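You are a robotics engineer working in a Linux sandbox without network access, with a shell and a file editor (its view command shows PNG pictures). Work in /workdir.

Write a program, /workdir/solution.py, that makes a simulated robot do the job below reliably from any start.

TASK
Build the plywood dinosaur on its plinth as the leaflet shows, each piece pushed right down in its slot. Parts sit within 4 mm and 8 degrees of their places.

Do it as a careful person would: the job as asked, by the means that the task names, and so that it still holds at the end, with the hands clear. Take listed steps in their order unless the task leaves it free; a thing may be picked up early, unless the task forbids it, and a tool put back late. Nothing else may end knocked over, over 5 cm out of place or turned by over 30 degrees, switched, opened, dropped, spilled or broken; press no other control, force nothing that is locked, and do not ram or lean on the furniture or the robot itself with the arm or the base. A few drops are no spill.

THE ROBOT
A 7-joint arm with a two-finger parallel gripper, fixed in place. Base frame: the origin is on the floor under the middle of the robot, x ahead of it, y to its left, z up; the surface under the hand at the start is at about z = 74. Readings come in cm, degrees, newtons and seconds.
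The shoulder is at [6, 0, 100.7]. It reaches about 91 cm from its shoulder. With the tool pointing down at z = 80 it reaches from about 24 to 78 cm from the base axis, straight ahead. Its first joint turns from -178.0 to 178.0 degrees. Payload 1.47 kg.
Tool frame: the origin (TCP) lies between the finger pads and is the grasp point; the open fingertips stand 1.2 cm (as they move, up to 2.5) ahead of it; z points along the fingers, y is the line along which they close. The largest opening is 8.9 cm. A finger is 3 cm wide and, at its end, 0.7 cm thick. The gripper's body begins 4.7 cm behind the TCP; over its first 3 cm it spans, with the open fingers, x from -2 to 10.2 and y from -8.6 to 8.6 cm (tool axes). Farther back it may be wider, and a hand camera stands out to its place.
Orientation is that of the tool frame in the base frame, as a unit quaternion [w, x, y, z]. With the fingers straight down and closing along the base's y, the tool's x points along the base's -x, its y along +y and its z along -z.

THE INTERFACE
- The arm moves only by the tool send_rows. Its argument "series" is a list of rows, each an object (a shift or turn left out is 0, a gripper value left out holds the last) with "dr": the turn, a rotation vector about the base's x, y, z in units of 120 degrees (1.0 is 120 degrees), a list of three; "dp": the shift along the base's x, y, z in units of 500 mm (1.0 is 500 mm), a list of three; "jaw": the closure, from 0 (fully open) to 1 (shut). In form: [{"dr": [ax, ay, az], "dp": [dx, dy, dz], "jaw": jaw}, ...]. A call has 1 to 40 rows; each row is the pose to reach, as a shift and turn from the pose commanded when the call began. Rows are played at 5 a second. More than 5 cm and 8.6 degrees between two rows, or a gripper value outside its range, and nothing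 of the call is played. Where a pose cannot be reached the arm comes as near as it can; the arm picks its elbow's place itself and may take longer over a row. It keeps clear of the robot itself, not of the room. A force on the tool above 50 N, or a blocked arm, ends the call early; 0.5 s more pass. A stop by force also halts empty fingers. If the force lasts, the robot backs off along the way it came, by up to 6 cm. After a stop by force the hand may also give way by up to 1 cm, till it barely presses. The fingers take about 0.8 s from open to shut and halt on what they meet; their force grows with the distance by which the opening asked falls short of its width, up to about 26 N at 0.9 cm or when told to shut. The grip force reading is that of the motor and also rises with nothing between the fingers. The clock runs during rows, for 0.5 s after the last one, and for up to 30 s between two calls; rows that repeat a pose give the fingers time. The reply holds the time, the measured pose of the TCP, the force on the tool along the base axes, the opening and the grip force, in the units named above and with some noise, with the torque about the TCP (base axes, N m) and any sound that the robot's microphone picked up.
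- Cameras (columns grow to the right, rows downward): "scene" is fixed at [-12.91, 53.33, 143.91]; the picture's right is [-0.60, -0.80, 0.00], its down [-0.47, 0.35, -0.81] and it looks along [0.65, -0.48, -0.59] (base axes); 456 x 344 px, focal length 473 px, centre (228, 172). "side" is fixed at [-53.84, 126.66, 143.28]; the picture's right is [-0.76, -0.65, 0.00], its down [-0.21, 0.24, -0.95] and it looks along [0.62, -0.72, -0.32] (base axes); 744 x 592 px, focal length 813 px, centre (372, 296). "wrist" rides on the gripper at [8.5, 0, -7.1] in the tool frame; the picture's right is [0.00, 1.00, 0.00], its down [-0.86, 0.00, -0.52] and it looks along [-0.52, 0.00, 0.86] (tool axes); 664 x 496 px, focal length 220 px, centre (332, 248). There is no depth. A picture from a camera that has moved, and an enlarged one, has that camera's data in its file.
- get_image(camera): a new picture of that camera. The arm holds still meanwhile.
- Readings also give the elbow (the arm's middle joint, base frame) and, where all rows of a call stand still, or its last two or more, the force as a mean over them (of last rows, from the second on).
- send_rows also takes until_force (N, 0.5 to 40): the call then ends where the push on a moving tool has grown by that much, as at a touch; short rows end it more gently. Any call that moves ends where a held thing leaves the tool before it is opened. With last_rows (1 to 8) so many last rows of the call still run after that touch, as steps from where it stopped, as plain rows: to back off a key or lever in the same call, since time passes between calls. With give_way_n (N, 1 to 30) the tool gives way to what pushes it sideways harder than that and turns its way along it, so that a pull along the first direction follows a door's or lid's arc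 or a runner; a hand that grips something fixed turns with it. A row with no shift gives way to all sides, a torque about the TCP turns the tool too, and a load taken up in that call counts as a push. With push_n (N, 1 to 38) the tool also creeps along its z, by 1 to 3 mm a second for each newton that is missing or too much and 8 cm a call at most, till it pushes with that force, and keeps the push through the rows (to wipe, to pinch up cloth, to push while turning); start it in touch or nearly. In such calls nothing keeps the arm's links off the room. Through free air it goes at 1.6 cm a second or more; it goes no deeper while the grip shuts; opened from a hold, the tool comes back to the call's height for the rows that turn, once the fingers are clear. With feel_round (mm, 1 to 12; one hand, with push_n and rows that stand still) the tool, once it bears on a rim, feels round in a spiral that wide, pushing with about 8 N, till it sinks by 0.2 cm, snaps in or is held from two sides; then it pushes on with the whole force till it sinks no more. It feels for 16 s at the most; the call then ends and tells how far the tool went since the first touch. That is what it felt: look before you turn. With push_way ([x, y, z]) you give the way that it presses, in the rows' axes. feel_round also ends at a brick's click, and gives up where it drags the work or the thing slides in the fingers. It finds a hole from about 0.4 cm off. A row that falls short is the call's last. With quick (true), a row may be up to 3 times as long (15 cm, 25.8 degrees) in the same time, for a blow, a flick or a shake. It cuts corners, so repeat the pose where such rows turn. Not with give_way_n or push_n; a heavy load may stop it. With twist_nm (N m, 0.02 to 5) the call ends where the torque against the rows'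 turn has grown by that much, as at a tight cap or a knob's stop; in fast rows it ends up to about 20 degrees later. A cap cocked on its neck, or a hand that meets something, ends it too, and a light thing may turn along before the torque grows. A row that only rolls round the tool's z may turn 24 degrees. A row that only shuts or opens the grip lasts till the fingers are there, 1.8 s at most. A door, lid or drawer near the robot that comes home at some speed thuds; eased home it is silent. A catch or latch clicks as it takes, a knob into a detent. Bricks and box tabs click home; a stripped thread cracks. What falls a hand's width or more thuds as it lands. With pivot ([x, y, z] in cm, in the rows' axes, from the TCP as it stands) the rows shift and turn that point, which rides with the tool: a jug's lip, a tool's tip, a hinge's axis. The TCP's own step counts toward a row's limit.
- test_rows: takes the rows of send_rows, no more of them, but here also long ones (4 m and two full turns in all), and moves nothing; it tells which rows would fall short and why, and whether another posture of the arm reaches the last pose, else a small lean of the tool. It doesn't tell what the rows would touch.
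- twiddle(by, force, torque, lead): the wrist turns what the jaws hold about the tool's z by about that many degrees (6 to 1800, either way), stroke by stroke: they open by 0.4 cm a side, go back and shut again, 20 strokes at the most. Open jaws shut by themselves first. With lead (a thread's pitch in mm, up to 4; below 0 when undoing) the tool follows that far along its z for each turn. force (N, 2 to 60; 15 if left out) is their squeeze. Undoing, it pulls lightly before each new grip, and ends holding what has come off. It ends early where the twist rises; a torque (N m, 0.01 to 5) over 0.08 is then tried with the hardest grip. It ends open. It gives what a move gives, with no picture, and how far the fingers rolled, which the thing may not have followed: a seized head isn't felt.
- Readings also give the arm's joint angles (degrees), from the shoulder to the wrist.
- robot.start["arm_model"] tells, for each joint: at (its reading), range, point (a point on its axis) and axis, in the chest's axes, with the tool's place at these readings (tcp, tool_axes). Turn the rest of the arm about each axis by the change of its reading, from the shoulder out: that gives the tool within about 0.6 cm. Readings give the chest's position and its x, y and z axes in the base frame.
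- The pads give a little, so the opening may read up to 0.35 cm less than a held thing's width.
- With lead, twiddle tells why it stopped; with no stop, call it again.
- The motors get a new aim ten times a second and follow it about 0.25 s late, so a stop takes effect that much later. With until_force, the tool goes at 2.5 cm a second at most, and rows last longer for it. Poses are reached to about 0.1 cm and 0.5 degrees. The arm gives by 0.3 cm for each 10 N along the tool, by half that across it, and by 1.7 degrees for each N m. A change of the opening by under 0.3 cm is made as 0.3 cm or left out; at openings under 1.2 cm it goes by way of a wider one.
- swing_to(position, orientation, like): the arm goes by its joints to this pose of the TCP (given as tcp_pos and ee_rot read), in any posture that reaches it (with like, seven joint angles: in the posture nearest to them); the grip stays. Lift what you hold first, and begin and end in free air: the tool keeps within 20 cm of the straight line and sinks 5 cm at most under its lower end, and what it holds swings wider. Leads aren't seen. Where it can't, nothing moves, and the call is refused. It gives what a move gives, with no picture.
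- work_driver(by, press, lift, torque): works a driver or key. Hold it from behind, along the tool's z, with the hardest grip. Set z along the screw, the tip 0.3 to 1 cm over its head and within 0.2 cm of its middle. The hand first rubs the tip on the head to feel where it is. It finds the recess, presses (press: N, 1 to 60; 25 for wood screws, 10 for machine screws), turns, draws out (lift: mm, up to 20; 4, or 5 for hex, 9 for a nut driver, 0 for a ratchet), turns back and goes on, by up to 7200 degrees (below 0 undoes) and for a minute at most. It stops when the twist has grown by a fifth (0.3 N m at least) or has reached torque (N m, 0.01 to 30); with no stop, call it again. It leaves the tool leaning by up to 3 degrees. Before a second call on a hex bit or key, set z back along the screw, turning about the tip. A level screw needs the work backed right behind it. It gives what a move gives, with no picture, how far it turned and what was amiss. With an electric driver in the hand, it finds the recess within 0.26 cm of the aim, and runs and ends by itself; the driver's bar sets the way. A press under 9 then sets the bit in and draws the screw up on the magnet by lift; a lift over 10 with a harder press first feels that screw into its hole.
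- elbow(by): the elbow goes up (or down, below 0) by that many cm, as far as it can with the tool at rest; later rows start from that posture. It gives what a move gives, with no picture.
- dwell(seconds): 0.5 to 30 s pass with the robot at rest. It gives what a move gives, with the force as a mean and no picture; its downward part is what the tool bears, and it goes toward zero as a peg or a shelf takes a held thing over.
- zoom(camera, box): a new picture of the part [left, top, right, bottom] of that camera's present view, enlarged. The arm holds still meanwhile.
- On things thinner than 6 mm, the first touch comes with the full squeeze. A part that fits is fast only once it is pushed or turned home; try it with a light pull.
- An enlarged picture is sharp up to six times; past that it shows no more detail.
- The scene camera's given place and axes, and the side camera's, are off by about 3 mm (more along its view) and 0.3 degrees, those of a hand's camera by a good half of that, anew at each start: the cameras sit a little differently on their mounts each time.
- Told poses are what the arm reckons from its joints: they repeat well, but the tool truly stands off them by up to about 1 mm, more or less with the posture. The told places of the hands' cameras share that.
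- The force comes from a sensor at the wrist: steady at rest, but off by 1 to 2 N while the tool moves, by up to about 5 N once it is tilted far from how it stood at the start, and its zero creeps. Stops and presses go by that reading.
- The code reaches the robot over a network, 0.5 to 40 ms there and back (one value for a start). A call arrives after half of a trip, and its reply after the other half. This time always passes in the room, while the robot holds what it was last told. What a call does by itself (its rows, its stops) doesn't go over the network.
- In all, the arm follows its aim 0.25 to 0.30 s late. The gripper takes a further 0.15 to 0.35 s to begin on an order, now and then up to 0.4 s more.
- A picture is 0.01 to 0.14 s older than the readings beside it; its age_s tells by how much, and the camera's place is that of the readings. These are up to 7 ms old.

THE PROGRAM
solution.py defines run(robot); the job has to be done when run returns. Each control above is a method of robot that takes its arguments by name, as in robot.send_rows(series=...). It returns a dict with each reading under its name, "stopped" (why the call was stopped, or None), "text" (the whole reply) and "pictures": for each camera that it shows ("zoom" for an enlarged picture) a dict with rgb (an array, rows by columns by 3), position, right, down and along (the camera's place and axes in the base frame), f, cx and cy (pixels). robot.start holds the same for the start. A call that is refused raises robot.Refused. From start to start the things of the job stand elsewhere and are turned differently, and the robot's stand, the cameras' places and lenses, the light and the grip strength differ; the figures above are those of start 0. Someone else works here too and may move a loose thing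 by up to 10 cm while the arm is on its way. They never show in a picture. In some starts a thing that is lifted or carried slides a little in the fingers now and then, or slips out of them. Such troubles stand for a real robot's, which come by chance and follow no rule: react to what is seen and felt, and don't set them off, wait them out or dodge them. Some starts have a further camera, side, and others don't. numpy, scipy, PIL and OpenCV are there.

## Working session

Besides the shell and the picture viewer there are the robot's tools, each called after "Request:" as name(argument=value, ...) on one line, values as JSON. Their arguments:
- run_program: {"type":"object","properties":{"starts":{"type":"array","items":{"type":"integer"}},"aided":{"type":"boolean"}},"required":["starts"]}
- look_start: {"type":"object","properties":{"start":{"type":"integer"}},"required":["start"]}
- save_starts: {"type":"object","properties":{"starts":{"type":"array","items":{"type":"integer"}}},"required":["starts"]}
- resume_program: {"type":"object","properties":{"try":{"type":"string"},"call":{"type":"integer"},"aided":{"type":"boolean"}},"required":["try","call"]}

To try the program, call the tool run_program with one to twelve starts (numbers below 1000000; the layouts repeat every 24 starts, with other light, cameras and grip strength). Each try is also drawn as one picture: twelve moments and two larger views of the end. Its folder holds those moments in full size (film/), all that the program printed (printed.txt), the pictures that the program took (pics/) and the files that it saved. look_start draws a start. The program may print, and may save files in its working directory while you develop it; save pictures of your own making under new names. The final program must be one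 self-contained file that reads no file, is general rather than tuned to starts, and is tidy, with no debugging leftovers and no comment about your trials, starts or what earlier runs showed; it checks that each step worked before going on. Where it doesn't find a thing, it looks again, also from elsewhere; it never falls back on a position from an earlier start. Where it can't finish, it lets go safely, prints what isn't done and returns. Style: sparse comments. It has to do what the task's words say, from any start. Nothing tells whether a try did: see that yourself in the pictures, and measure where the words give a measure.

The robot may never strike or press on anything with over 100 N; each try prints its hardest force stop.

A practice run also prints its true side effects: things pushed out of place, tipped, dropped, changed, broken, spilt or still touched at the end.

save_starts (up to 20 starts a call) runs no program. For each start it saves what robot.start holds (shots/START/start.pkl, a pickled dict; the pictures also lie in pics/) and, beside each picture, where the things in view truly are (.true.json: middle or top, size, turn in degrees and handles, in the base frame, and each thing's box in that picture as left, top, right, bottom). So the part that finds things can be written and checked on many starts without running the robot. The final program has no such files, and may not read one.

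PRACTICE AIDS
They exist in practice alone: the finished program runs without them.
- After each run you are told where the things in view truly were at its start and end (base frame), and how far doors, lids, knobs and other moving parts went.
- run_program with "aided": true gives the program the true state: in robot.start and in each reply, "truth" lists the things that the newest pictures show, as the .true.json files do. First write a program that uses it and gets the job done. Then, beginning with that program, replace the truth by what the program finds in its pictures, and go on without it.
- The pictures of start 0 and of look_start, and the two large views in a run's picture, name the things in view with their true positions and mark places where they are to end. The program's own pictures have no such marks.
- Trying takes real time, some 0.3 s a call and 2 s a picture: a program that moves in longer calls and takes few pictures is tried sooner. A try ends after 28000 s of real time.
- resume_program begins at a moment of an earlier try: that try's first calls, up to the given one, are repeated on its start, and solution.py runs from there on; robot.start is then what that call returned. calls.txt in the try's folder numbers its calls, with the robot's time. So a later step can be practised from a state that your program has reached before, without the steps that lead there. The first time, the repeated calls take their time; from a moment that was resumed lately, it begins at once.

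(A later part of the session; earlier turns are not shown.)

```bash
cd /workdir; cat src/a_head.py src/b_shape.py src/c_kit.py
```

```text
"""Builds the plywood dinosaur. Lengths are in cm, angles in degrees, forces in N."""
import itertools

import cv2
import numpy as np
from scipy.spatial.transform import Rotation

UP = np.array([0.0, 0.0, 1.0])


# ---------------------------------------------------------------- geometry

def unit(v):
    v = np.asarray(v, float)
    return v / (np.linalg.norm(v, axis=-1, keepdims=True) + 1e-12)


def pose(shift=(0, 0, 0), turn=(0, 0, 0)):
    T = np.eye(4)
    T[:3, :3] = Rotation.from_rotvec(np.array(turn, float), degrees=True).as_matrix()
    T[:3, 3] = shift
    return T


def at(x=0.0, y=0.0, z=0.0, yaw=0.0):
    return pose((x, y, z), (0, 0, yaw))


def inv(T):
    U = np.eye(4)
    U[:3, :3] = T[:3, :3].T
    U[:3, 3] = -T[:3, :3].T @ T[:3, 3]
    return U


def apply(T, points):
    return np.asarray(points, float) @ T[:3, :3].T + T[:3, 3]


def turn_of(T):
    return Rotation.from_matrix(T[:3, :3]).as_rotvec(degrees=True)


def offset(A, B):
    """Shift and turn that take A to B, in A's axes."""
    D = inv(A) @ B
    return np.r_[D[:3, 3], turn_of(D)]


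def heading(v):
    return float(np.degrees(np.arctan2(v[1], v[0])))


def wrap(angle):
    return (angle + 180.0) % 360.0 - 180.0


def moved(T, shift):
    U = T.copy()
    U[:3, 3] += shift
    return U


class Shape:
    """An outline in the x-z plane, extruded along y, with the mouths of slots on its top."""

    def __init__(self, outline, thick, colour=None, mouths=()):
        o = np.array(outline, float)
        if np.sum(o[:, 0] * np.roll(o[:, 1], -1) - o[:, 1] * np.roll(o[:, 0], -1)) < 0:
            o = o[::-1]
        self.outline, self.thick, self.colour = o, thick, colour
        self.low = np.array([o[:, 0].min(), -thick / 2, o[:, 1].min()])
        self.high = np.array([o[:, 0].max(), thick / 2, o[:, 1].max()])
        self.middle = (self.low + self.high) / 2
        self.corners = np.array(list(itertools.product(*zip(self.low, self.high))))
        v = np.c_[o[:, 0], np.zeros(len(o)), o[:, 1]]
        w = np.roll(v, -1, 0)
        rim = unit(np.cross(w - v, [0, -1, 0]))
        side = np.tile([0.0, 1.0, 0.0], (len(o), 1))
        half = side * thick / 2
        sharp = np.sum(rim * np.roll(rim, 1, 0), 1) < 0.9
        edges = [np.c_[v + half, w + half, rim, side, np.ones(len(o))],
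                 np.c_[v - half, w - half, rim, -side, np.ones(len(o))],
                 np.c_[v - half, v + half, rim, np.roll(rim, 1, 0), sharp]]
        for (x, y, dx, dy), (extra, deep) in itertools.product(mouths, ((0.32, 0), (0.04, 0.14))):
            c = np.array([[x + i * (dx + extra) / 2, y + j * (dy + extra) / 2, self.high[2] - deep]
                          for i, j in ((-1, -1), (1, -1), (1, 1), (-1, 1))])
            edges.append(np.c_[c, np.roll(c, -1, 0), np.tile(3 * UP, (4, 2)), np.ones(4)])
        self.edges = np.vstack(edges)
        self.rim = rim
        self.cache = {}

    def edge_points(self, step):
        """Points along all edges: place, tangent, the two faces' normals, sharpness."""
        step = 2 ** (round(2 * np.log2(max(step, 0.06))) / 2)
        if step not in self.cache:
            a, b = self.edges[:, :3], self.edges[:, 3:6]
            count = np.round(np.linalg.norm(b - a, axis=1) / step).astype(int)
            e = np.repeat(np.arange(len(a)), count)
            s = np.concatenate([(np.arange(n) + 0.5) / n for n in count if n])[:, None]
            self.cache[step] = np.c_[a[e] + s * (b - a)[e], unit(b - a)[e], self.edges[e, 6:]]
        return self.cache[step]

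    def face_points(self, step=None):
        """Points spread over all faces, with their normals."""
        size = self.high - self.low
        step = step or np.sqrt((size[0] * size[2] + size[0] * size[1]) / 160)
        if ('faces', step) not in self.cache:
            x, z = np.meshgrid(*[np.arange(self.low[i] + step / 2, self.high[i], step) for i in (0, 2)])
            flat = np.c_[x.ravel(), z.ravel()]
            flat = flat[self.contains(flat)]
            rows = [np.c_[flat[:, 0], np.full(len(flat), s * self.thick / 2), flat[:, 1],
                          np.tile([0, s, 0], (len(flat), 1))] for s in (-1, 1)]
            across = max(1, round(self.thick / step))
            for a, b, n in zip(self.outline, np.roll(self.outline, -1, 0), self.rim):
                along = round(np.linalg.norm(b - a) / step)
                for i, j in itertools.product(range(along), range(across)):
                    p = a + (b - a) * (i + 0.5) / along
                    rows.append([[p[0], ((j + 0.5) / across - 0.5) * self.thick, p[1], *n]])
            self.cache['faces', step] = np.vstack(rows)
        return self.cache['faces', step]

    def contains(self, flat):
        a, b = self.outline, np.roll(self.outline, -1, 0)
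        x, z = flat[:, :1], flat[:, 1:]
        spans = (a[:, 1] > z) != (b[:, 1] > z)
        cut = a[:, 0] + (z - a[:, 1]) * (b - a)[:, 0] / ((b - a)[:, 1] + 1e-12)
        return np.sum(spans & (x < cut), 1) % 2 == 1

    def blocks(self, points, eye):
        """Which lines from points to the eye (own axes) pass through the shape."""
        ray = eye - points + 1e-9
        s0, s1 = (self.low - points) / ray, (self.high - points) / ray
        enter = np.maximum(np.minimum(s0, s1).max(1), 0)
        leave = np.minimum(np.maximum(s0, s1).min(1), 1)
        hit = enter < leave
        if len(self.outline) > 4 and hit.any():
            p = (points + enter[:, None] * ray)[hit][:, ::2]
            d = ((leave - enter)[:, None] * ray)[hit][:, None, ::2]
            a = self.outline[None] - p[:, None]
            e = (np.roll(self.outline, -1, 0) - self.outline)[None]
            det = d[..., 0] * e[..., 1] - d[..., 1] * e[..., 0] + 1e-15
            s = (a[..., 0] * e[..., 1] - a[..., 1] * e[..., 0]) / det
            t = (a[..., 0] * d[..., 1] - a[..., 1] * d[..., 0]) / det
            hit[hit] = np.any((s > 0) & (s < 1) & (t > 0) & (t < 1), 1) | self.contains(p + d[:, 0] / 2)
        return hit


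def mirrored(half):
    return half + [(-x, z) for x, z in half[::-1] if x]


def block(length, width, height, colour=None, mouths=()):
    """A box on the table; its lowest edges are lost in shadow and left out."""
    shape = Shape([(-length / 2, 0), (length / 2, 0), (length / 2, height), (-length / 2, height)],
                  width, colour, mouths)
    shape.edges = shape.edges[np.maximum(shape.edges[:, 2], shape.edges[:, 5]) > 0]
    return shape


class Body:
    """A thing, or a bare frame, whose pose is kept relative to a parent."""

    def __init__(self, name, shape=None, parent=None, local=None):
        self.name, self.shape, self.parent = name, shape, parent
        self.local = self.rest = np.eye(4) if local is None else local

    @property
    def world(self):
        return self.local if self.parent is None else self.parent.world @ self.local

    @property
    def middle(self):
        return apply(self.world, self.shape.middle)

    def put(self, parent, world):
        self.parent = parent
        self.local = self.rest = inv(parent.world) @ world

    def chain(self):
        return [self] + (self.parent.chain() if self.parent else [])


# ---------------------------------------------------------------- the kit

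PLY = 0.6


def notch(depth, z=0.0):
    return [(0, z + depth), (0.32, z + depth), (0.32, z + 0.14), (0.46, z)]


def leg(inner, outer, arch, shoulder):
    return Shape(mirrored([
        (0, 4.7), (arch, 4.5), (inner - 0.1, 3.4), (inner, 0.1), (inner + 0.1, 0), (outer - 0.1, 0),
        (outer, 0.1), (outer, 1.8), (outer + 0.4, 4.2), (outer + 0.4, 5), (outer - 0.1, 6.8), (shoulder, 8),
        (1.2, 8.1), (0.47, 7.97), (0.32, 7.8), (0.32, 6.4), (0, 6.4)]), PLY, 'leg')


def rib_top(z):
    return [(2.5, z - 0.4), (2.26, z - 0.32), (2.12, z - 0.44), (2.12, z - 1.3), (1.48, z - 1.3),
            (1.48, z - 0.23), (1.3, z), (0, z)]


SHAPES = {
    'narrow leg': leg(1.9, 3.3, 1.1, 2.2),
    'wide leg': leg(2.5, 4.3, 1.7, 3.0),
    'fern': Shape(mirrored([
        (0, 0), (0.8, 0), (0.9, 0.1), (0.9, 1.6), (2.2, 2.6), (2.8, 3.8), (2.8, 4.1), (2, 3.9), (1.9, 5.7),
        (0.8, 4.4), (0.6, 5.7), (0, 6.6)]), PLY, 'teal'),
    'backbone': Shape([
        (-15.9, 4.5), (-15.8, 4.6), (-14.2, 4.6), (-14.1, 4.5), (-14.1, 3.1), (-12, 3.1), (-10, 4.1),
        (-7.5, 5.6), (-5.46, 6.64), (-5.32, 6.57), (-5.32, 5.3), (-4.68, 5.3), (-4.68, 6.9), (-4.54, 7.1),
        (-2.5, 8), (-0.46, 8.48), (-0.32, 8.4), (-0.32, 7), (0.32, 7), (0.32, 8.56), (0.46, 8.7), (2.5, 9),
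        (4.54, 9), (4.68, 8.86), (4.68, 7.4), (5.32, 7.4), (5.32, 8.82), (5.46, 8.95), (7.5, 8.7),
        (9.54, 8.12), (9.68, 7.96), (9.68, 6.4), (10.32, 6.4), (10.32, 7.75), (10.46, 7.85), (13.5, 6.8),
        (16.54, 6.12), (16.68, 5.94), (16.68, 5), (17.32, 5), (17.32, 5.78), (17.46, 5.9), (20.74, 5.82),
        (20.88, 5.67), (20.88, 4.8), (21.52, 4.8), (21.52, 5.64), (21.66, 5.78), (24.7, 5.5), (24.7, 5),
        (21.7, 3.6), (18, 3.1), (14.5, 2.4), (11.7, 1.2), (9.7, 0), (7.96, 0), (7.82, 0.14), (7.82, 1.4),
        (7.18, 1.4), (7.18, 0.14), (7.04, 0), (-7.04, 0), (-7.18, 0.14), (-7.18, 1.4), (-7.82, 1.4),
        (-7.82, 0.14), (-7.96, 0), (-8.7, 0), (-11, 0.6), (-14.7, 1), (-15.9, 1.8)], PLY, 'birch'),
    'head': Shape([
        (-4.8, 0.7), (-4.5, 0.2), (-3.8, 0), (1.5, 0), (1.9, 0.7), (1.9, 2.1), (1.3, 3), (0.2, 3.4),
        (-1.2, 3.2), (-2.76, 2.32), (-4.4, 1.9), (-4.8, 1.3)], 1.84, 'green'),
    'small rib': Shape(mirrored(notch(1.4, 2.4) + [
        (1.5, 2.4), (2.2, 1.6), (2.5, 0), (3.4, 0), (4, 2.2), (4, 3), (3.2, 5.2)] + rib_top(7)), PLY, 'birch'),
    'large rib': Shape(mirrored(notch(1.4, 3.8) + [
        (1.5, 3.8), (3.1, 3), (3.4, 0), (4.3, 0), (4.9, 3.6), (4.9, 4.4), (4.1, 6.6)] + rib_top(8.4)),
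        PLY, 'green'),
    'yellow plate': Shape(mirrored(notch(1) + [
        (1.2, 0), (1.7, 2.2), (1.7, 2.5), (1.25, 3.25), (0.4, 4.3), (0, 4.5)]), PLY, 'yellow'),
    'orange plate': Shape(mirrored(notch(1) + [
        (1.2, 0), (2.1, 2.2), (2.1, 2.5), (1.6, 3.95), (0.4, 5.4), (0, 5.6)]), PLY, 'orange'),
    'tail spikes': Shape(mirrored(notch(1) + [
        (1.2, 0), (2.7, 6.05), (2.7, 6.4), (2.4, 6.3), (0.8, 3.7), (0, 3.5)]), PLY, 'red'),
    'plinth': block(29, 13, 2, 'blue', [
        (-10, 2.6, PLY, 1.4), (-10, -2.6, PLY, 1.4), (5, 3.4, PLY, 1.8), (5, -3.4, PLY, 1.8),
        (11.8, -4.2, 1.8, PLY)]),
    'rib rack': block(23.5, 17, 2, 'rack'),
    'plate rack': block(20.5, 20, 1.8, 'rack'),
    'backbone rack': block(28, 6, 1.8, 'rack'),
}

# What each rack holds: kind, x, y and the height of its foot.
STOCK = {
    'rib rack': [('narrow leg', -6, 6.5, 0.8), ('wide leg', 5.5, 6.5, 0.8),
                 ('large rib', -5.8, 0, 0.8), ('large rib', 5.8, 0, 0.8),
                 ('small rib', -5.5, -6.5, 0.8), ('small rib', 5.5, -6.5, 0.8)],
    'plate rack': [('yellow plate', -7.5, -8.25, 0.9), ('orange plate', 0, -8.25, 0.9),
                   ('yellow plate', 7.5, -8.25, 0.9), ('orange plate', -7.5, -2.75, 0.9),
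                   ('yellow plate', 0, -2.75, 0.9), ('orange plate', 7.5, -2.75, 0.9),
                   ('yellow plate', -7.5, 2.75, 0.9), ('orange plate', 0, 2.75, 0.9),
                   ('tail spikes', 7.5, 2.75, 0.9), ('fern', -3.75, 8.25, 0.9), ('tail spikes', 3.75, 8.25, 0.9)],
    'backbone rack': [('backbone', 1.2, 0, 0.9)],
}

# Mean and spread of ln(R/G), ln(B/G) and ln(G), less those of the table top.
COLOURS = {
    'blue': ((-0.09, 0.12, -0.15), (0.03, 0.035, 0.4)),
    'green': ((-0.31, -0.46, -0.7), (0.09, 0.13, 0.5)),
    'rack': ((0.26, -0.25, -0.8), (0.05, 0.07, 0.4)),
    'birch': ((0.15, -0.24, -0.45), (0.04, 0.055, 0.35)),
    'leg': ((0.35, -0.42, -0.95), (0.055, 0.09, 0.45)),
    'yellow': ((0.22, -0.87, -0.65), (0.06, 0.25, 0.5)),
    'orange': ((0.6, -0.62, -1.05), (0.1, 0.18, 0.5)),
    'red': ((0.72, -0.09, -1.45), (0.2, 0.09, 0.55)),
    'teal': ((-0.56, -0.02, -1.0), (0.18, 0.07, 0.55)),
}


def finger_tip(width):
    return np.sqrt(5.5 ** 2 - (width / 2 - 0.9) ** 2) - 3.0


def hand_screens(T, width):
    """Fingers and palm, a little oversize, as shapes that hide things from a camera."""
    w, tip = width / 2 + 0.02, finger_tip(width)
    pad = Shape([(w, tip + 0.1), (w + 0.8, tip + 0.1), (w + 0.8, tip - 3.9), (w, tip - 3.9)], 3.4)
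    link = Shape([(w + 0.5, tip - 0.6), (w + 1.5, tip - 0.6), (w + 1.5, tip - 3), (w + 2.4, tip - 3.5),
                  (w + 5.6, -5), (w + 5.6, -9), (w, -9), (w, tip - 3.5)], 2.6)
    palm = Shape([(-2.2, -4.6), (2.2, -4.6), (3.6, -10), (4, -22), (-6, -22), (-6, -8), (-2.8, -8)], 11)
    return [(palm, T)] + [(s, T @ at(yaw=a)) for s in (pad, link) for a in (90, -90)]
```

```bash
cd /workdir; cat src/d_vision.py src/e_find.py src/f_arm.py
```

```text
# ---------------------------------------------------------------- fitting models to pictures

class View:
    """A picture. mount and slack are the errors of the camera's told pose, lasting and for this picture."""

    def __init__(self, picture, mount, screens=()):
        self.rgb, self.mount, self.screens = picture['rgb'], mount, list(screens)
        self.f = float(picture['f'])
        self.centre = np.array([picture['cx'], picture['cy']]) - 0.5
        self.size = np.array(self.rgb.shape[1::-1])
        axes = np.array([picture['right'], picture['down'], picture['along']]).T
        self.told = np.eye(4)
        self.told[:3, :3] = Rotation.from_matrix(axes).as_matrix()
        self.told[:3, 3] = picture['position']
        self.slack = Body('slack')
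        self.levels = {}

    @property
    def world(self):
        return self.told @ self.mount.local @ self.slack.local

    def level(self, blur):
        if blur not in self.levels:
            self.levels[blur] = cv2.GaussianBlur(np.sqrt(self.rgb.astype(np.float32) + 12), (0, 0), blur)
        return self.levels[blur]

    def project(self, points):
        v = apply(inv(self.world), points)
        depth = np.maximum(v[..., 2:], 1e-3)
        return self.f * v[..., :2] / depth + self.centre, depth[..., 0]

    def inside(self, pixels, margin=3):
        return np.all((pixels > margin) & (pixels < self.size - 1 - margin), -1)

    def scale(self, point):
        return self.f / max(self.project(point)[1], 5.0)

    def clear(self, points, bodies):
        eye = self.world[:3, 3]
        free = np.ones(len(points), bool)
        for shape, T in self.screens + [(b.shape, b.world) for b in bodies]:
            U = inv(T)
            free &= ~shape.blocks(apply(U, points), apply(U, eye))
        return free


def read(image, pixels):
    p = pixels.reshape(len(pixels), -1, 2).astype(np.float32)
    out = cv2.remap(image, p[..., 0], p[..., 1], cv2.INTER_LINEAR, borderMode=cv2.BORDER_REPLICATE)
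    return out.reshape(pixels.shape[:-1] + image.shape[2:])


class Edges:
    """The edges of some bodies that a view should show, and the picture's contrast across them."""

    def __init__(self, view, bodies, others, reach, spacing=4.0, blur=0.8):
        self.view, self.bodies = view, bodies
        eye = view.world[:3, 3]
        rows = []
        for i, body in enumerate(bodies):
            T = body.world
            e = body.shape.edge_points(spacing / view.scale(body.middle))
            look = unit(apply(inv(T), eye) - e[:, :3])
            f1, f2 = np.sum(e[:, 6:9] * look, 1), np.sum(e[:, 9:12] * look, 1)
            contour = np.minimum(f1, f2) < 0
            keep = (np.maximum(f1, f2) > 0.02) & (contour | (e[:, 12] > 0))
            keep &= np.abs(np.sum(e[:, 3:6] * look, 1)) < 0.96
            keep &= view.inside(view.project(apply(T, e[:, :3]))[0])
            lifted = apply(T, e[:, :3] + 0.03 * (e[:, 6:9] + e[:, 9:12]))
            rows.append(np.c_[e[:, :3], apply(T, e[:, :3]), e[:, 3:6] @ T[:3, :3].T, lifted,
                              contour, np.full(len(e), i)][keep])
        rows = np.vstack(rows)
        rows = rows[view.clear(rows[:, 9:12], others)]
        self.points, self.contour, self.owner = rows[:, :3], rows[:, 12] > 0, rows[:, 13].astype(int)
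        self.pixels = view.project(rows[:, 3:6])[0]
        along = unit(view.project(rows[:, 3:6] + 0.01 * rows[:, 6:9])[0] - self.pixels)
        self.normal = along[:, ::-1] * [1, -1]
        self.step = blur / 1.6
        n = int(reach / self.step) + 2
        self.steps = np.arange(-n, n + 1) * self.step
        self.contrast = np.zeros((len(rows), len(self.steps)), np.float32)
        if len(rows):
            line = self.pixels[:, None] + self.steps[None, :, None] * self.normal[:, None]
            a, b, c = [read(view.level(blur), line + k * 1.8 * blur * along[:, None]) for k in (-1, 0, 1)]
            across = np.linalg.norm(np.gradient(a + b + c, axis=1), axis=2) * 1.6 / 3
            slope = np.linalg.norm(a - c, axis=2) / 3.6
            self.contrast = np.maximum(across - slope, 0) * view.inside(line, 1)
            self.floor = 2.5 * np.quantile(across, 0.3) + 0.01

    def linearise(self, free):
        """Where each point lies along its normal now, and how that changes with the free poses."""
        X = np.zeros_like(self.points)
        for i, body in enumerate(self.bodies):
            X[self.owner == i] = apply(body.world, self.points[self.owner == i])
        C = self.view.world
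        pixels, depth = self.view.project(X)
        g = np.c_[self.normal * self.view.f, -np.sum(self.normal * (pixels - self.view.centre), 1)]
        g = (g / depth[:, None]) @ C[:3, :3].T
        J = np.zeros((len(X), 6 * len(free)))
        for k, node in enumerate(free):
            if node in (self.view.mount, self.view.slack):
                T, sign = C, -np.ones(len(X))
            else:
                T, sign = node.world, np.array([node in b.chain() for b in self.bodies], float)[self.owner]
            if sign.any():
                J[:, 6 * k:6 * k + 6] = sign[:, None] * np.c_[
                    g @ T[:3, :3], np.radians(np.cross(X - T[:3, 3], g) @ T[:3, :3])]
        return np.sum(self.normal * (pixels - self.pixels), 1), J

    def peaks(self, count=4):
        g = self.contrast
        top = (g[:, 1:-1] > g[:, :-2]) & (g[:, 1:-1] >= g[:, 2:]) & (g[:, 1:-1] > self.floor)
        height = np.where(top, g[:, 1:-1], 0)
        j = np.argsort(-height, 1)[:, :count]
        i = np.arange(len(g))[:, None]
        a, b, c = g[i, j], g[i, j + 1], g[i, j + 2]
        place = self.steps[j + 1] + self.step * np.clip((a - c) / (2 * (a - 2 * b + c) - 1e-9), -1, 1)
        return place, height[i, j] / (height[i, j] + 2 * self.floor)


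def search(views, bodies, others, node, spans, blur=1.6):
    """Moves node to where, within spans along its own axes, the edges match best."""
    spans = np.array(spans, float)
    sets = []
    for view in views:
        e = Edges(view, bodies, others, 1, 5.0, blur)
        if len(e.points) > 5:
            J = e.linearise([node])[1]
            reach = min(float(np.max(np.abs(J) @ spans)) + 2, 150)
            sets.append((Edges(view, bodies, others, reach, 5.0, blur), J))
    if not sets:
        return
    speed = np.max([np.quantile(np.abs(J), 0.9, axis=0) for _, J in sets], 0)
    counts = np.ceil(spans * speed / (1.3 * blur))
    while np.prod(2 * counts + 1) > 30000:
        counts[np.argmax(counts)] -= 1
    grid = np.array(list(itertools.product(*[np.linspace(-s, s, int(2 * n + 1)) if n else [0.0]
                                             for s, n in zip(spans, counts)])), np.float32)
    score = np.zeros(len(grid))
    for e, J in sets:
        strength = e.contrast / (e.contrast + 3 * e.floor)
        skip = 1 + len(J) // 400
        for row, j in zip(strength[::skip], (J[::skip] / e.step).astype(np.float32)):
            score += skip * row[np.clip(np.rint(grid @ j).astype(int) + len(row) // 2, 0, len(row) - 1)]
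    score *= 1 - 0.04 * np.sum((grid / (spans + 1e-9)) ** 2, 1)
    best = grid[np.argmax(score)]
    node.local = node.local @ pose(best[:3], best[3:])


def refine(views, bodies, others, free, reaches=(4.0, 2.0), prior=None):
    """Least squares on the nearest edges. free maps bodies and mounts to their six spreads."""
    nodes = list(free)
    start = {n: (prior or {}).get(n, n.local.copy()) for n in nodes}
    spread = np.maximum(np.concatenate([free[n] for n in nodes]), 1e-5)
    for reach in reaches:
        sets = [e for e in (Edges(v, bodies, others, reach + 1) for v in views) if len(e.points)]
        found = [e.peaks() for e in sets]
        for width in np.geomspace(reach, max(reach / 3, 1.0), 5):
            H = np.diag(spread ** -2.0)
            rhs = -np.concatenate([offset(start[n], n.local) for n in nodes]) / spread ** 2
            for e, (place, strength) in zip(sets, found):
                now, J = e.linearise(nodes)
                miss = place - now[:, None]
                weight = strength / (1 + (miss / (0.6 * width)) ** 2) ** 2
                pick = np.arange(len(now)), np.argmax(weight, 1)
                H += J.T @ (J * weight[pick][:, None])
                rhs += J.T @ (weight[pick] * miss[pick])
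            for n, d in zip(nodes, np.linalg.solve(H, rhs).reshape(-1, 6)):
                n.local = n.local @ pose(d[:3], d[3:])


def match(views, bodies, others):
    """The share of the bodies' expected edge points that the pictures show."""
    found = total = 0
    for view in views:
        e = Edges(view, bodies, others, 3)
        if len(e.points):
            place, strength = e.peaks()
            found += np.any((np.abs(place) < 1.3) & (strength > 0.42), 1).sum()
            total += len(place)
    return found / (total + 3)


# ---------------------------------------------------------------- finding things by their colours

def tints(view):
    if 'tints' not in view.levels:
        r, g, b = cv2.split(np.log(cv2.GaussianBlur(view.rgb.astype(np.float32), (0, 0), 0.9) + 4))
        view.levels['tints'] = np.dstack([r - g, b - g, g])
    return view.levels['tints']


def table_tint(views, points):
    found = []
    for view in views:
        pixels = view.project(points)[0]
        found.append(read(tints(view), pixels)[view.inside(pixels) & view.clear(points, [])])
    return np.median(np.vstack(found), 0)


def likeness(view, colour):
    if colour not in view.levels:
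        mean, spread = np.array(COLOURS[colour], np.float32)
        miss = np.sum(((tints(view) - np.float32(view.mount.white) - mean) / spread) ** 2, 2)
        view.levels[colour] = 1 / (1 + (miss / 6) ** 2)
    return view.levels[colour]


def covered(view, bodies):
    """The pixels that these bodies and the robot take up."""
    mask = np.zeros(view.rgb.shape[:2], np.uint8)
    for shape, T in view.screens + [(b.shape, b.world) for b in bodies]:
        o = shape.outline
        a, b = [apply(T, np.c_[o[:, 0], np.full(len(o), y), o[:, 1]]) for y in (shape.low[1], shape.high[1])]
        for face in [a, b, *np.stack([a, np.roll(a, 1, 0), np.roll(b, 1, 0), b], 1)]:
            pixels, depth = view.project(face)
            if depth.min() > 1:
                cv2.fillPoly(mask, [np.round(pixels).astype(np.int32)], 1)
    return cv2.dilate(mask, np.ones((3, 3), np.uint8)).astype(np.float32)


def colour_match(views, bodies, others):
    """How far the faces that should be in view have the bodies' colours."""
    found = total = 0
    for view, body in itertools.product(views, bodies):
        p, T = body.shape.face_points(), body.world
        facing = np.sum(p[:, 3:] * unit(apply(inv(T), view.world[:3, 3]) - p[:, :3]), 1)
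        points = apply(T, p[:, :3] + 0.03 * p[:, 3:])
        pixels = view.project(points)[0]
        weight = np.maximum(facing, 0) * view.inside(pixels) * view.clear(points, others)
        found += weight @ read(likeness(view, body.shape.colour), pixels)
        total += weight.sum()
    return found / (total + 2)


def sightings(views, root, bodies, others, centre, span, cell, count=5):
    """The likeliest poses of a group that stands on the table, by sliding its colours over the pictures."""
    level = root.world
    level[:2, 3] = 0
    size = int(span / cell)
    grid = np.stack(np.meshgrid(*[c + cell * np.arange(-size, size + 1) for c in centre[:2]]), -1)
    hidden = [covered(v, others) for v in views]
    maps, samples = {}, []
    for body in bodies:
        p = body.shape.face_points()
        T = level @ inv(root.world) @ body.world
        p = apply(T, p[:, :3])[p[:, 3:] @ T[2, :3] > (0.5 if body.shape.thick > 2 else -0.5)]
        for x, y, z in p[np.random.default_rng(0).permutation(len(p))[:max(12, 90 // len(bodies))
                                                                      if body is not bodies[0] else 90]]:
            samples.append((x, y, (body.shape.colour, round(z / cell) * cell)))
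    for colour, z in {s[2] for s in samples}:
        found, total = 0, 0.5
        for view, mask in zip(views, hidden):
            pixels = view.project(np.dstack([grid, np.full(grid.shape[:2], z)]))[0]
            weight = view.inside(pixels) * (1 - read(mask, pixels))
            found, total = found + weight * read(likeness(view, colour), pixels), total + weight
        maps[colour, z] = np.float32(found / total)
    flat = np.array([s[:2] + (0,) for s in samples])
    radius = np.linalg.norm(flat, axis=1).max()
    pad = int(radius / cell) + 2
    maps = {k: np.pad(m, pad) for k, m in maps.items()}
    yaws = np.linspace(0, 360, 4 * int(np.clip(1.2 * radius / cell, 6, 20)), endpoint=False)
    score = np.zeros((len(yaws),) + grid.shape[:2], np.float32)
    for plane, yaw in zip(score, yaws):
        for (j, i, _), s in zip(np.rint(apply(at(yaw=yaw), flat) / cell).astype(int) + pad, samples):
            plane += maps[s[2]][i:i + len(grid), j:j + len(grid)]
    poses = []
    floor = 0.6 * score.max()
    while len(poses) < count and score.max() > floor:
        k, i, j = np.unravel_index(np.argmax(score), score.shape)
        poses.append(at(*grid[i, j], 0, yaws[k]) @ level)
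        score[np.abs(wrap(yaws - yaws[k])) < 30, max(i - 4, 0):i + 5, max(j - 4, 0):j + 5] = 0
    return poses


# ---------------------------------------------------------------- the arm

DOWN = pose(turn=(180, 0, 0))
ARM_LENGTH, WRIST_BACK, WRIST_ASIDE = 64.9, 24.7, 7.6
SWEEP_RADIUS = 60


class Trouble(Exception):
    pass


class Slip(Exception):
    pass


def hand_pose(place, yaw, lean=(0, 0, 0)):
    """Fingers down and the camera's side toward yaw, then leant by a turn about level axes."""
    return at(*place, yaw) @ pose(turn=lean) @ DOWN


def closure(width):
    return float(np.clip(1 - width / 8.9, 0, 1))


class Arm:
    def __init__(self, robot):
        self.robot = robot
        start = robot.start
        self.shoulder = np.array(start['chest position']) + start['arm_model']['point'][0]
        self.hand = Body('hand')
        self.note(start)
        self.aim = self.pose.copy()

    @property
    def pose(self):
        return self.hand.local

    def note(self, reply):
        w, x, y, z = reply['ee_rot']
        self.hand.local = pose(reply['tcp_pos'], Rotation.from_quat([x, y, z, w]).as_rotvec(degrees=True))
        self.width, self.joints, self.elbow = reply['gripper_width'], reply['joint angles'], reply['elbow']
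        self.force, self.stopped, self.text = np.array(reply['wrist_force']), reply['stopped'], reply['text']

    def screens(self):
        joints = [self.shoulder - 30 * UP, self.shoulder, np.array(self.elbow),
                  apply(self.pose, [0, 0, -WRIST_BACK])]
        links = []
        for a, b in zip(joints, joints[1:]):
            d = b - a
            T = at(*a, heading(d)) @ pose(turn=(0, -np.degrees(np.arcsin(unit(d)[2])), 0))
            far = np.linalg.norm(d) + 5
            links.append((Shape([(-5, -6), (far, -6), (far, 6), (-5, 6)], 12), T))
        return hand_screens(self.pose, self.width) + links

    def slack(self, T):
        """How much more the arm could stretch with the tool at T."""
        v = T[..., :3, 3] - WRIST_BACK * T[..., :3, 2] - self.shoulder
        axial = np.sum(v * T[..., :3, 2], -1)
        across = np.sqrt(np.maximum(np.sum(v * v, -1) - axial ** 2, 0))
        return ARM_LENGTH - np.hypot(axial, across - WRIST_ASIDE)

    def strain(self, poses, rise):
        """A cost for each pose, infinite where the arm can't take it or can't rise from it."""
        out = unit((poses[:, :3, 3] - self.shoulder) * [1, 1, 0])
        y, z = poses[:, :3, 1], poses[:, :3, 2]
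        roll = np.abs(np.degrees(np.arctan2(np.sum(y * out, 1), np.cross(y, out)[:, 2])))
        tilt = np.degrees(np.arccos(np.clip(-z[:, 2], -1, 1)))
        slack = np.minimum(self.slack(poses), self.slack(at(z=rise) @ poses))
        possible = (roll + tilt / 2 < 160) & (np.sum(z * out, 1) > -0.17) & (slack > 0.7)
        return np.where(possible, roll / 600 + 0.25 * np.maximum(2.5 - slack, 0), np.inf)

    def polar(self, T):
        """Radius, bearing and height from the shoulder, the hand's roll from outward, and its lean."""
        axis = np.cross(-UP, T[:3, 2])
        lean = unit(axis) * np.degrees(np.arctan2(np.linalg.norm(axis), -T[2, 2]))
        yaw = heading((pose(turn=-lean) @ T)[:3, 0])
        v = T[:3, 3] - self.shoulder
        return np.r_[np.hypot(*v[:2]), heading(v), T[2, 3], wrap(yaw - heading(v)), apply(at(yaw=-yaw), lean)]

    def from_polar(self, p):
        place = apply(at(*self.shoulder[:2], 0, p[1]), [p[0], 0, p[2]])
        return hand_pose(place, p[1] + p[3], p[4:])

    def play(self, poses, width=None, **options):
        """Runs through poses; tells whether it came to the last one."""
        for i in range(0, len(poses), 40):
            part = poses[i:i + 40]
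            rows = [{'dp': ((T - self.aim)[:3, 3] / 50).tolist(),
                     'dr': (turn_of(T @ inv(self.aim)) / 120).tolist()} for T in part]
            if width is not None:
                rows[0]['jaw'] = closure(width)
            self.note(self.robot.send_rows(series=rows, **options))
            debug('play', len(rows), options, width, 'off', (self.pose - part[-1])[:3, 3], 'F', self.force, 'w', self.width, self.stopped, text=self.text)
            if self.stopped or 'out of reach' in self.text:
                self.settle()
                if 'left the tool' in (self.stopped or ''):
                    raise Slip
                return False
            self.aim = part[-1].copy()
        return True

    def settle(self):
        """Reckons the next rows from where the hand is read to be, which takes out its standing error."""
        self.aim = self.pose.copy()

    @staticmethod
    def between(A, B, step=4.0):
        shift, turn = (B - A)[:3, 3], turn_of(B @ inv(A))
        n = int(max(1, np.ceil(np.linalg.norm(shift) / step), np.ceil(np.linalg.norm(turn) / 8)))
        out = [pose(A[:3, 3] + shift * k / n, turn * k / n) for k in range(1, n + 1)]
        for T in out:
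            T[:3, :3] = T[:3, :3] @ A[:3, :3]
        return out

    def line(self, goal, step=4.0, rest=0, width=None, **options):
        return self.play(self.between(self.aim, goal, step) + [goal] * rest, width, **options)

    def grip(self, width):
        self.play([self.aim], width)

    def strayed(self):
        return max(abs(self.joints[2]), abs(wrap(self.joints[0] - self.polar(self.pose)[1]))) > 70

    def unwind(self, height):
        """Rises and takes the plain posture, elbow up, so that no joint runs into its end."""
        radius, bearing, z, roll = self.polar(self.aim)[:4]
        goal = self.from_polar([np.clip(radius, 40, 52), bearing, max(z, height + 5), np.clip(roll, -150, 150), 0, 0, 0])
        self.play(self.route(goal, height + 5))
        x, y, z, w = Rotation.from_matrix(goal[:3, :3]).as_quat()
        like = [bearing, 10, 0, 105, 0, 75, -self.polar(goal)[3]]
        debug('UNWIND', self.joints)
        try:
            self.note(self.robot.swing_to(position=goal[:3, 3].tolist(), orientation=[w, x, y, z], like=like))
        except self.robot.Refused as refusal:
            debug('REFUSED', refusal)
            pass
        debug('UNWOUND', self.joints, text=self.text)
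        self.settle()

    def route(self, goal, height, radius=None):
        """Poses that lead up to height and round the shoulder to above the goal."""
        a, b = self.polar(self.aim), self.polar(goal)
        a[3] = wrap(a[3] + self.joints[6]) - self.joints[6]
        b[1] = a[1] + wrap(b[1] - a[1])
        corners = [p.copy() for p in (a, a, a, b, b)]
        for p in corners[1:]:
            p[2] = max(p[2], height)
        for p in corners[2:4]:
            p[0] = radius or min(p[0], max(SWEEP_RADIUS, min(a[0], b[0])))
        path = [self.aim]
        for p, q in zip(corners, corners[1:]):
            d = np.abs(q - p)
            far = np.linalg.norm([d[0], np.radians(d[1]) * max(p[0], q[0]), d[2]])
            turn = np.linalg.norm([q[1] + q[3] - p[1] - p[3], *d[4:]])
            n = int(np.ceil(max(far / 3.8, turn / 7.8) - 1e-3))
            for k in range(1, n + 1):
                s = p + (q - p) * k / n
                while self.slack(self.from_polar(s)) < 0.5:
                    s[0] -= 0.3
                path += self.between(path[-1], self.from_polar(s), 4.8)
        return path[1:] + path[-1:]

    def travel(self, goal, height, width=None, radius=None, touch=4.0):
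        """Over everything and gently down to goal; tells whether it came down freely."""
        if width and self.strayed():
            self.unwind(height)
        if not self.play(self.route(goal, height, radius), width):
            if not self.stopped:
                self.unwind(height)
            if self.stopped or not self.play(self.route(goal, height, radius), width):
                raise Trouble('the arm was held up on its way (%s)' % (self.stopped or 'out of reach'))
        self.settle()
        return (self.aim - goal)[2, 3] < 0.2 or self.line(goal, 1.0, rest=1, until_force=touch)
```

```bash
cd /workdir; cat src/g_eyes.py src/h_grasp.py src/i_job.py src/j_scene.py
```

```text
class Eyes:
    def __init__(self, robot, arm):
        self.robot, self.arm = robot, arm
        self.first = robot.start['pictures']
        self.mounts = {name: Body(name) for name in self.first}
        self.fixed = [name for name in self.first if name != 'wrist']
        self.wrist = inv(arm.pose) @ View(self.first['wrist'], None).told

    def view(self, camera, picture):
        view = View(picture, self.mounts[camera], self.arm.screens())
        if camera == 'wrist':
            self.wrist = inv(self.arm.pose) @ view.told
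        return view

    def picture(self, camera):
        return self.view(camera, self.robot.get_image(camera=camera)['pictures'][camera])

    def expected(self, camera):
        view = View(self.first[camera], self.mounts[camera], self.arm.screens())
        if camera == 'wrist':
            view.told = self.arm.pose @ self.wrist
        return view

    def zoom(self, camera, points):
        view = self.expected(camera)
        pixels = np.clip(view.project(points)[0], 0, view.size)
        low, high = pixels.min(0), pixels.max(0)
        size = view.size * np.clip(np.max((high - low) / view.size), 1 / 6, 1)
        corner = np.clip((low + high - size) / 2, 0, view.size - size)
        box = [int(round(v)) for v in (*corner, *(corner + size))]
        return self.view(camera, self.robot.zoom(camera=camera, box=box)['pictures']['zoom'])

    def best_fixed(self, bodies, others):
        """The fixed camera that shows most of these bodies, if any does."""
        def worth(camera):
            view = self.expected(camera)
            points = np.vstack([apply(b.world, b.shape.edge_points(0.5)[:, :3]) for b in bodies])
            seen = view.inside(view.project(points)[0]) & view.clear(points, [o for o in others if o not in bodies])
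            return seen.mean() * view.scale(points.mean(0))
        camera = max(self.fixed, key=worth)
        return camera if worth(camera) > 0.5 else None

    def close_up(self, points, bodies, others):
        cameras = ['wrist', self.best_fixed(bodies, others)]
        return [self.zoom(camera, points) for camera in cameras if camera]


# ---------------------------------------------------------------- choosing a grasp

TIP = 2.5


class Relief:
    """The heights of some bodies round a place, as seen from above."""
    CELL, SIZE = 0.25, 320

    def __init__(self, bodies, centre, floor):
        self.corner = centre[:2] - self.CELL * self.SIZE / 2
        self.fine = np.full((self.SIZE, self.SIZE), floor, np.float32)
        for body in bodies:
            p, T = body.shape.face_points(0.17), body.world
            p = apply(T, p[p[:, 3:] @ T[2, :3] > 0.05, :3])
            np.maximum.at(self.fine, self.cells(p), p[:, 2].astype(np.float32))
        self.near, self.coarse = [cv2.dilate(self.fine, np.ones((n, n), np.uint8)) for n in (5, 7)]

    def cells(self, points):
        return tuple(np.clip((points[..., i] - self.corner[i]) / self.CELL, 0, self.SIZE - 1).astype(int)
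                     for i in (0, 1))

    def under(self, poses, points, heights):
        """For each pose, whether all the points that it carries stand above the heights."""
        p = np.float32(points) @ np.float32(poses[:, :3, :3].transpose(0, 2, 1)) + np.float32(poses[:, None, :3, 3])
        return np.all(p[..., 2] > heights[self.cells(p)], 1)

    def clears(self, poses, points, lowest):
        """For each pose, whether the points, none taken as lower than lowest, keep well off the heights."""
        p = points @ poses[:, :3, :3].transpose(0, 2, 1) + poses[:, None, :3, 3]
        return np.all(np.maximum(p[..., 2], lowest) > self.near[self.cells(p)], 1)

    def admits(self, poses, width):
        """At which of these poses the hand can come straight down."""
        w = width / 2
        fingers = skin([(-1.75, 1.75, w + 0.85, TIP - 2.8, TIP + 0.25), (-0.9, 0.9, w + 1.5, TIP - 1, TIP - 0.6)], 0.4)
        palm = skin([(-1.3, 1.3, w + 2.4, -4, TIP - 3.2), (-2.2, 10.2, 6.2, -7.5, -4.1), (-6.5, 10.2, 6.5, -16, -7.5),
                     (-6.5, 6.5, 6.5, -30, -16)], 1.6)
        free = self.under(poses, fingers, self.fine)
        free[free] = self.under(poses[free], palm, self.coarse)
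        return free


def skin(boxes, step):
    """Points on the ends and the x sides of boxes: x from, x to, half of y, z from, z to."""
    def spaced(a, b):
        return np.linspace(a, b, int(np.ceil((b - a) / step)) + 1)
    points = []
    for x0, x1, y, z0, z1 in boxes:
        points += itertools.product(spaced(x0, x1), spaced(-y, y), [z1])
        points += itertools.product([x0, x1], spaced(-y, y), spaced(z0, z1)[:-1:2])
    return np.array(points)


def grasps(shape, push_x):
    """Hand poses in a piece's own frame and their costs; upright, deep and over push_x is cheap."""
    if 'grasps' not in shape.cache:
        face = shape.face_points(0.2)
        face = face[face[:, 4] > 0.5, :3]
        top = face[np.abs(face[:, 0] - push_x) < 1.6, 2].max()
        found = []
        for tilt, side, x, z in itertools.product(range(-72, 73, 9), (0, 180), push_x + np.arange(-3.5, 3.6, 0.5),
                                                  top - np.arange(0.4, 3.9, 0.2)):
            G = pose((x, 0, z), (0, tilt, 0)) @ at(yaw=side) @ DOWN @ at(z=-TIP)
            p = apply(inv(G), face)
            held = (np.abs(p[:, 0]) < 1.6) & (p[:, 2] < TIP)
            area = 0.04 * held.sum()
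            if area > 1.8 and p[held, 2].min() > TIP - 3.3 and p[:, 2].min() > -4 and G[2, 0] > -0.5:
                lever = abs(face[held, 0].mean() - push_x)
                found.append((abs(tilt) / 12 + 0.7 * lever + 12 / area, G))
        found.sort(key=lambda g: g[0])
        shape.cache['grasps'] = tuple(np.array(part) for part in zip(*found))
    return shape.cache['grasps']


# ---------------------------------------------------------------- the leaflet

FOOT = 0.8


class Seat:
    """A piece's place on its base, how far it slides in, and where along it a push is borne."""

    def __init__(self, kind, base, local, depth, push_x=0.0):
        self.kind, self.base, self.local, self.depth, self.push_x = kind, base, local, depth, push_x
        self.piece = None
        self.turns = (0,) if kind in ('backbone', 'head') else (0, 180)
        # A firm push on the neck or the tail would tip the backbone out of its legs.
        self.delicate = kind in ('head', 'tail spikes')
        self.touch = 1.0 if self.delicate else 3.0
        self.play = (0, 0, 0, 1, 0.3, 0.3) if kind == 'backbone' else (0, 0, 0, 2.5, 2.5, 2.5)

    @property
    def world(self):
        return self.base.piece.world @ self.local

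    def miss(self):
        """How far the piece is off its place, and by how much it is turned."""
        D, middle = inv(self.world) @ self.piece.world, self.piece.shape.middle
        return np.linalg.norm(apply(D, middle) - middle), np.linalg.norm(turn_of(D))

    def sits(self):
        far, turn = self.miss()
        return far < 0.27 and turn < (1.2 if self.kind == 'backbone' else 5.5)


def leaflet(plinth):
    ground = Seat('plinth', None, None, 0)
    ground.piece = plinth
    seats = [Seat('wide leg', ground, at(5, 0, FOOT, 90), 2 - FOOT),
             Seat('narrow leg', ground, at(-10, 0, FOOT, 90), 2 - FOOT),
             Seat('fern', ground, at(11.8, -4.2, FOOT), 2 - FOOT)]
    bone = Seat('backbone', ground, at(-2.5, 0, FOOT + 5), 3.1, 1.0)
    ribs = [Seat(kind, bone, at(x, 0, z, 90), 3.2) for kind, x, z in (
        ('small rib', -5, 1.5), ('large rib', 0, 1.8), ('large rib', 5, 2.2), ('small rib', 10, 2.6))]
    plates = [Seat(kind, rib, at(x, 0, z, 90), 2.3) for rib in ribs for x in (-1.8, 1.8)
              for kind, z in [('yellow plate', 4.7) if rib.kind == 'small rib' else ('orange plate', 6.1)]]
    spikes = [Seat('tail spikes', bone, at(x, 0, z, 90), 2.1) for x, z in ((17, 4.0), (21.2, 3.8))]
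    return seats + [bone, Seat('head', bone, at(-15, 0, 3.3), 1.3, -0.2)] + ribs + plates + spikes


# ---------------------------------------------------------------- what is where

TABLE_BELOW_SHOULDER = 26.7

# Spreads of a pose: x, y, z, and the turns about them.
ON_TABLE = (0.4, 0.4, 0.08, 0.08, 0.08, 1.5)
IN_SLOT = (0.08, 0.04, 0.04, 0.8, 0.5, 0.5)
IN_HAND = (0.3, 0.05, 0.3, 0.3, 3.0, 0.3)
WOBBLE = (0.06, 0.06, 0.06, 0.04, 0.04, 0.04)


class Scene:
    """The model of the kit, kept up with the cameras."""

    def __init__(self, robot):
        self.arm = Arm(robot)
        self.eyes = Eyes(robot, self.arm)
        self.table = Body('table', local=at(z=self.arm.shoulder[2] - TABLE_BELOW_SHOULDER))
        self.hold = Body('hold', parent=self.arm.hand)
        self.bodies = []
        self.seats = []
        self.origins = {}

    @property
    def floor(self):
        return self.table.local[2, 3]

    def family(self, root):
        return [b for b in self.bodies if root in b.chain()]

    def root(self, body):
        return body.chain()[-2]

    def group(self, name):
        root = Body(name, SHAPES[name], self.table)
        return [root] + [Body(kind, SHAPES[kind], root, at(x, y, z)) for kind, x, y, z in STOCK.get(name, [])]

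    def level(self, root):
        """The root's pose, set flat on the table."""
        return at(*root.local[:2, 3], 0, heading(root.local[:3, 0]))

    def around(self, body, margin):
        corners = apply(body.world, body.shape.corners)
        return np.vstack([corners + d for d in margin * np.vstack([np.eye(3), -np.eye(3)])])

    def locate(self, views, group, centre, span):
        """Looks for a group all over the pictures and leaves it where it fits best."""
        root = group[0]
        others = [b for b in self.bodies if b not in group]
        small = np.ptp(root.shape.corners[:, 0]) < 12
        before, root.local = root.local, np.eye(4)
        found = []
        for T in sightings(views, root, group, others, centre, span, 0.6 if small else 1.0):
            root.put(self.table, T)
            search(views, group, others + group, root, (1.2, 1.2, 0, 0, 0, 15) if small else (2.6, 1.8, 0, 0, 0, 5))
            refine(views, group, others + group, {root: (1, 1, 0, 0, 0, 4)}, (6, 3))
            fits = match(views, group, others + group), colour_match(views, group, others + group)
            debug('  candidate', root.name, root.world[:2, 3], heading(root.world[:3, 0]), np.array(fits))
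            found.append((fits[0] + fits[1], fits, root.local))
        _, fits, T = max(found, key=lambda f: f[0], default=(0, (0, 0), None))
        good = fits[0] > 0.35 and fits[1] > 0.4
        root.local = T if good else before
        if good:
            self.origins[root] = root.middle
        return good

    def lookout(self, bearing, roll, radius=48, lean=0, frame=None):
        height = max(self.floor + 29, self.cruise())
        width = None if self.family(self.hold) else 2.6
        self.arm.travel(self.arm.from_polar([radius, bearing, height, roll, 0, -lean, 0]), height, width)
        return self.eyes.picture('wrist') if frame is None else self.eyes.zoom('wrist', frame)

    def cruise(self):
        """The height above which the hand and its load are clear of everything."""
        tops = [apply(b.world, b.shape.corners)[:, 2].max() for b in self.bodies if self.hold not in b.chain()]
        lows = [apply(b.world, b.shape.corners)[:, 2].min() for b in self.family(self.hold)]
        hang = max([4.0] + [self.arm.pose[2, 3] - z for z in lows])
        return max(tops, default=self.floor) + 3 + hang

    def survey(self):
        arm, eyes = self.arm, self.eyes
        views = [eyes.view(camera, picture) for camera, picture in eyes.first.items()]
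        ahead = np.array([apply(at(*arm.shoulder[:2], self.floor, a), [r, 0, 0])
                          for r in range(30, 72, 2) for a in range(-30, 91, 2)])
        for view in views:
            view.mount.white = table_tint([view], ahead)
        plinth = self.group('plinth')
        seen = self.locate(views, plinth, arm.shoulder + [25, 15, 0], 70)
        bearing = heading(plinth[0].middle - arm.shoulder) if seen else 30
        views += [self.lookout(bearing + 32, 90), self.lookout(bearing, 0, 48, 45), self.lookout(bearing - 32, -90)]
        for name in ('plinth', 'rib rack', 'plate rack', 'backbone rack', 'head'):
            group = self.group(name)
            if not self.locate(views, group, arm.shoulder + [25, 15, 0], 75):
                raise Trouble('the %s was not found' % name)
            self.bodies += group
        self.calibrate(views)
        self.seats = leaflet(self.bodies[0])

    def calibrate(self, views):
        free = {b: (1, 1, 0, 0, 0, 3) for b in self.bodies if b.parent is self.table}
        free.update({v.slack: WOBBLE for v in views if v.mount.name == 'wrist'})
        free.update({m: (0.2,) * 6 if name == 'wrist' else (0.4,) * 3 + (0.3,) * 3
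                     for name, m in self.eyes.mounts.items()})
        free[self.table] = (0, 0, 0.5, 0, 0, 0)
        refine(views, self.bodies, self.bodies, free, (8, 5, 3, 2, 2))
        debug('calibrated table %.2f' % self.floor, list(self.eyes.mounts))
        debug('match', [round(match([v], self.bodies, self.bodies), 2) for v in views], show=(views, self.bodies))

    def fit_either(self, views, node, near, far, spreads):
        """Fits node within the near spans, or within the far ones where that matches clearly better."""
        group, start, fits = self.family(node), node.local, []
        for spans, blur in ((near, 2.5), (far, 4.0)):
            node.local = start
            search(views, group, self.bodies, node, spans, blur)
            refine(views, group, self.bodies, {node: spreads}, (3 * blur, 4, 2))
            fits.append((match(views, group, self.bodies) - 0.1 * len(fits), node.local))
            if fits[0][0] > 0.75:
                break
        debug('  either', [round(f[0], 2) for f in fits])
        node.local = max(fits, key=lambda f: f[0])[1]

    def fit(self, views, root):
        """Fits a group, its pieces one by one, and what the hand holds."""
        group, held = self.family(root), self.family(self.hold)
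        debug(dump=(self, views, root))
        free = {**{b: IN_SLOT for b in group}, root: ON_TABLE}
        free.update({v.slack: WOBBLE for v in views if v.mount.name != 'wrist'})
        prior = {**{b: b.rest for b in group}, root: self.level(root)}
        if held:
            free[self.hold] = IN_HAND
            self.fit_either(views, self.hold, (0.5, 0, 0.5, 0, 5, 0), (1.5, 0, 1.8, 0, 14, 0), IN_HAND)
        search(views, group, self.bodies, root, (0.3, 0.3, 0, 0, 0, 1), 2.5)
        refine(views, group + held, self.bodies, free, (8, 4, 2), prior)

    def relocate(self, root):
        """Looks from above for a group that is no longer where it was."""
        arm = self.arm
        group = self.family(root)
        radius, bearing = arm.polar(at(*root.middle) @ DOWN)[:2]
        views = []
        for roll in (60, -60, 0):
            views.append(self.lookout(bearing + roll / 8, roll, np.clip(radius, 40, 55)))
            views += [self.eyes.picture(camera) for camera in self.eyes.fixed[:1] if roll == 60]
            if self.locate(views, group, root.middle, 16 if roll else 40):
                debug('RELOCATED', root.name, show=(views, self.bodies))
                return
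        raise Trouble('the %s was not found again' % root.name)
```

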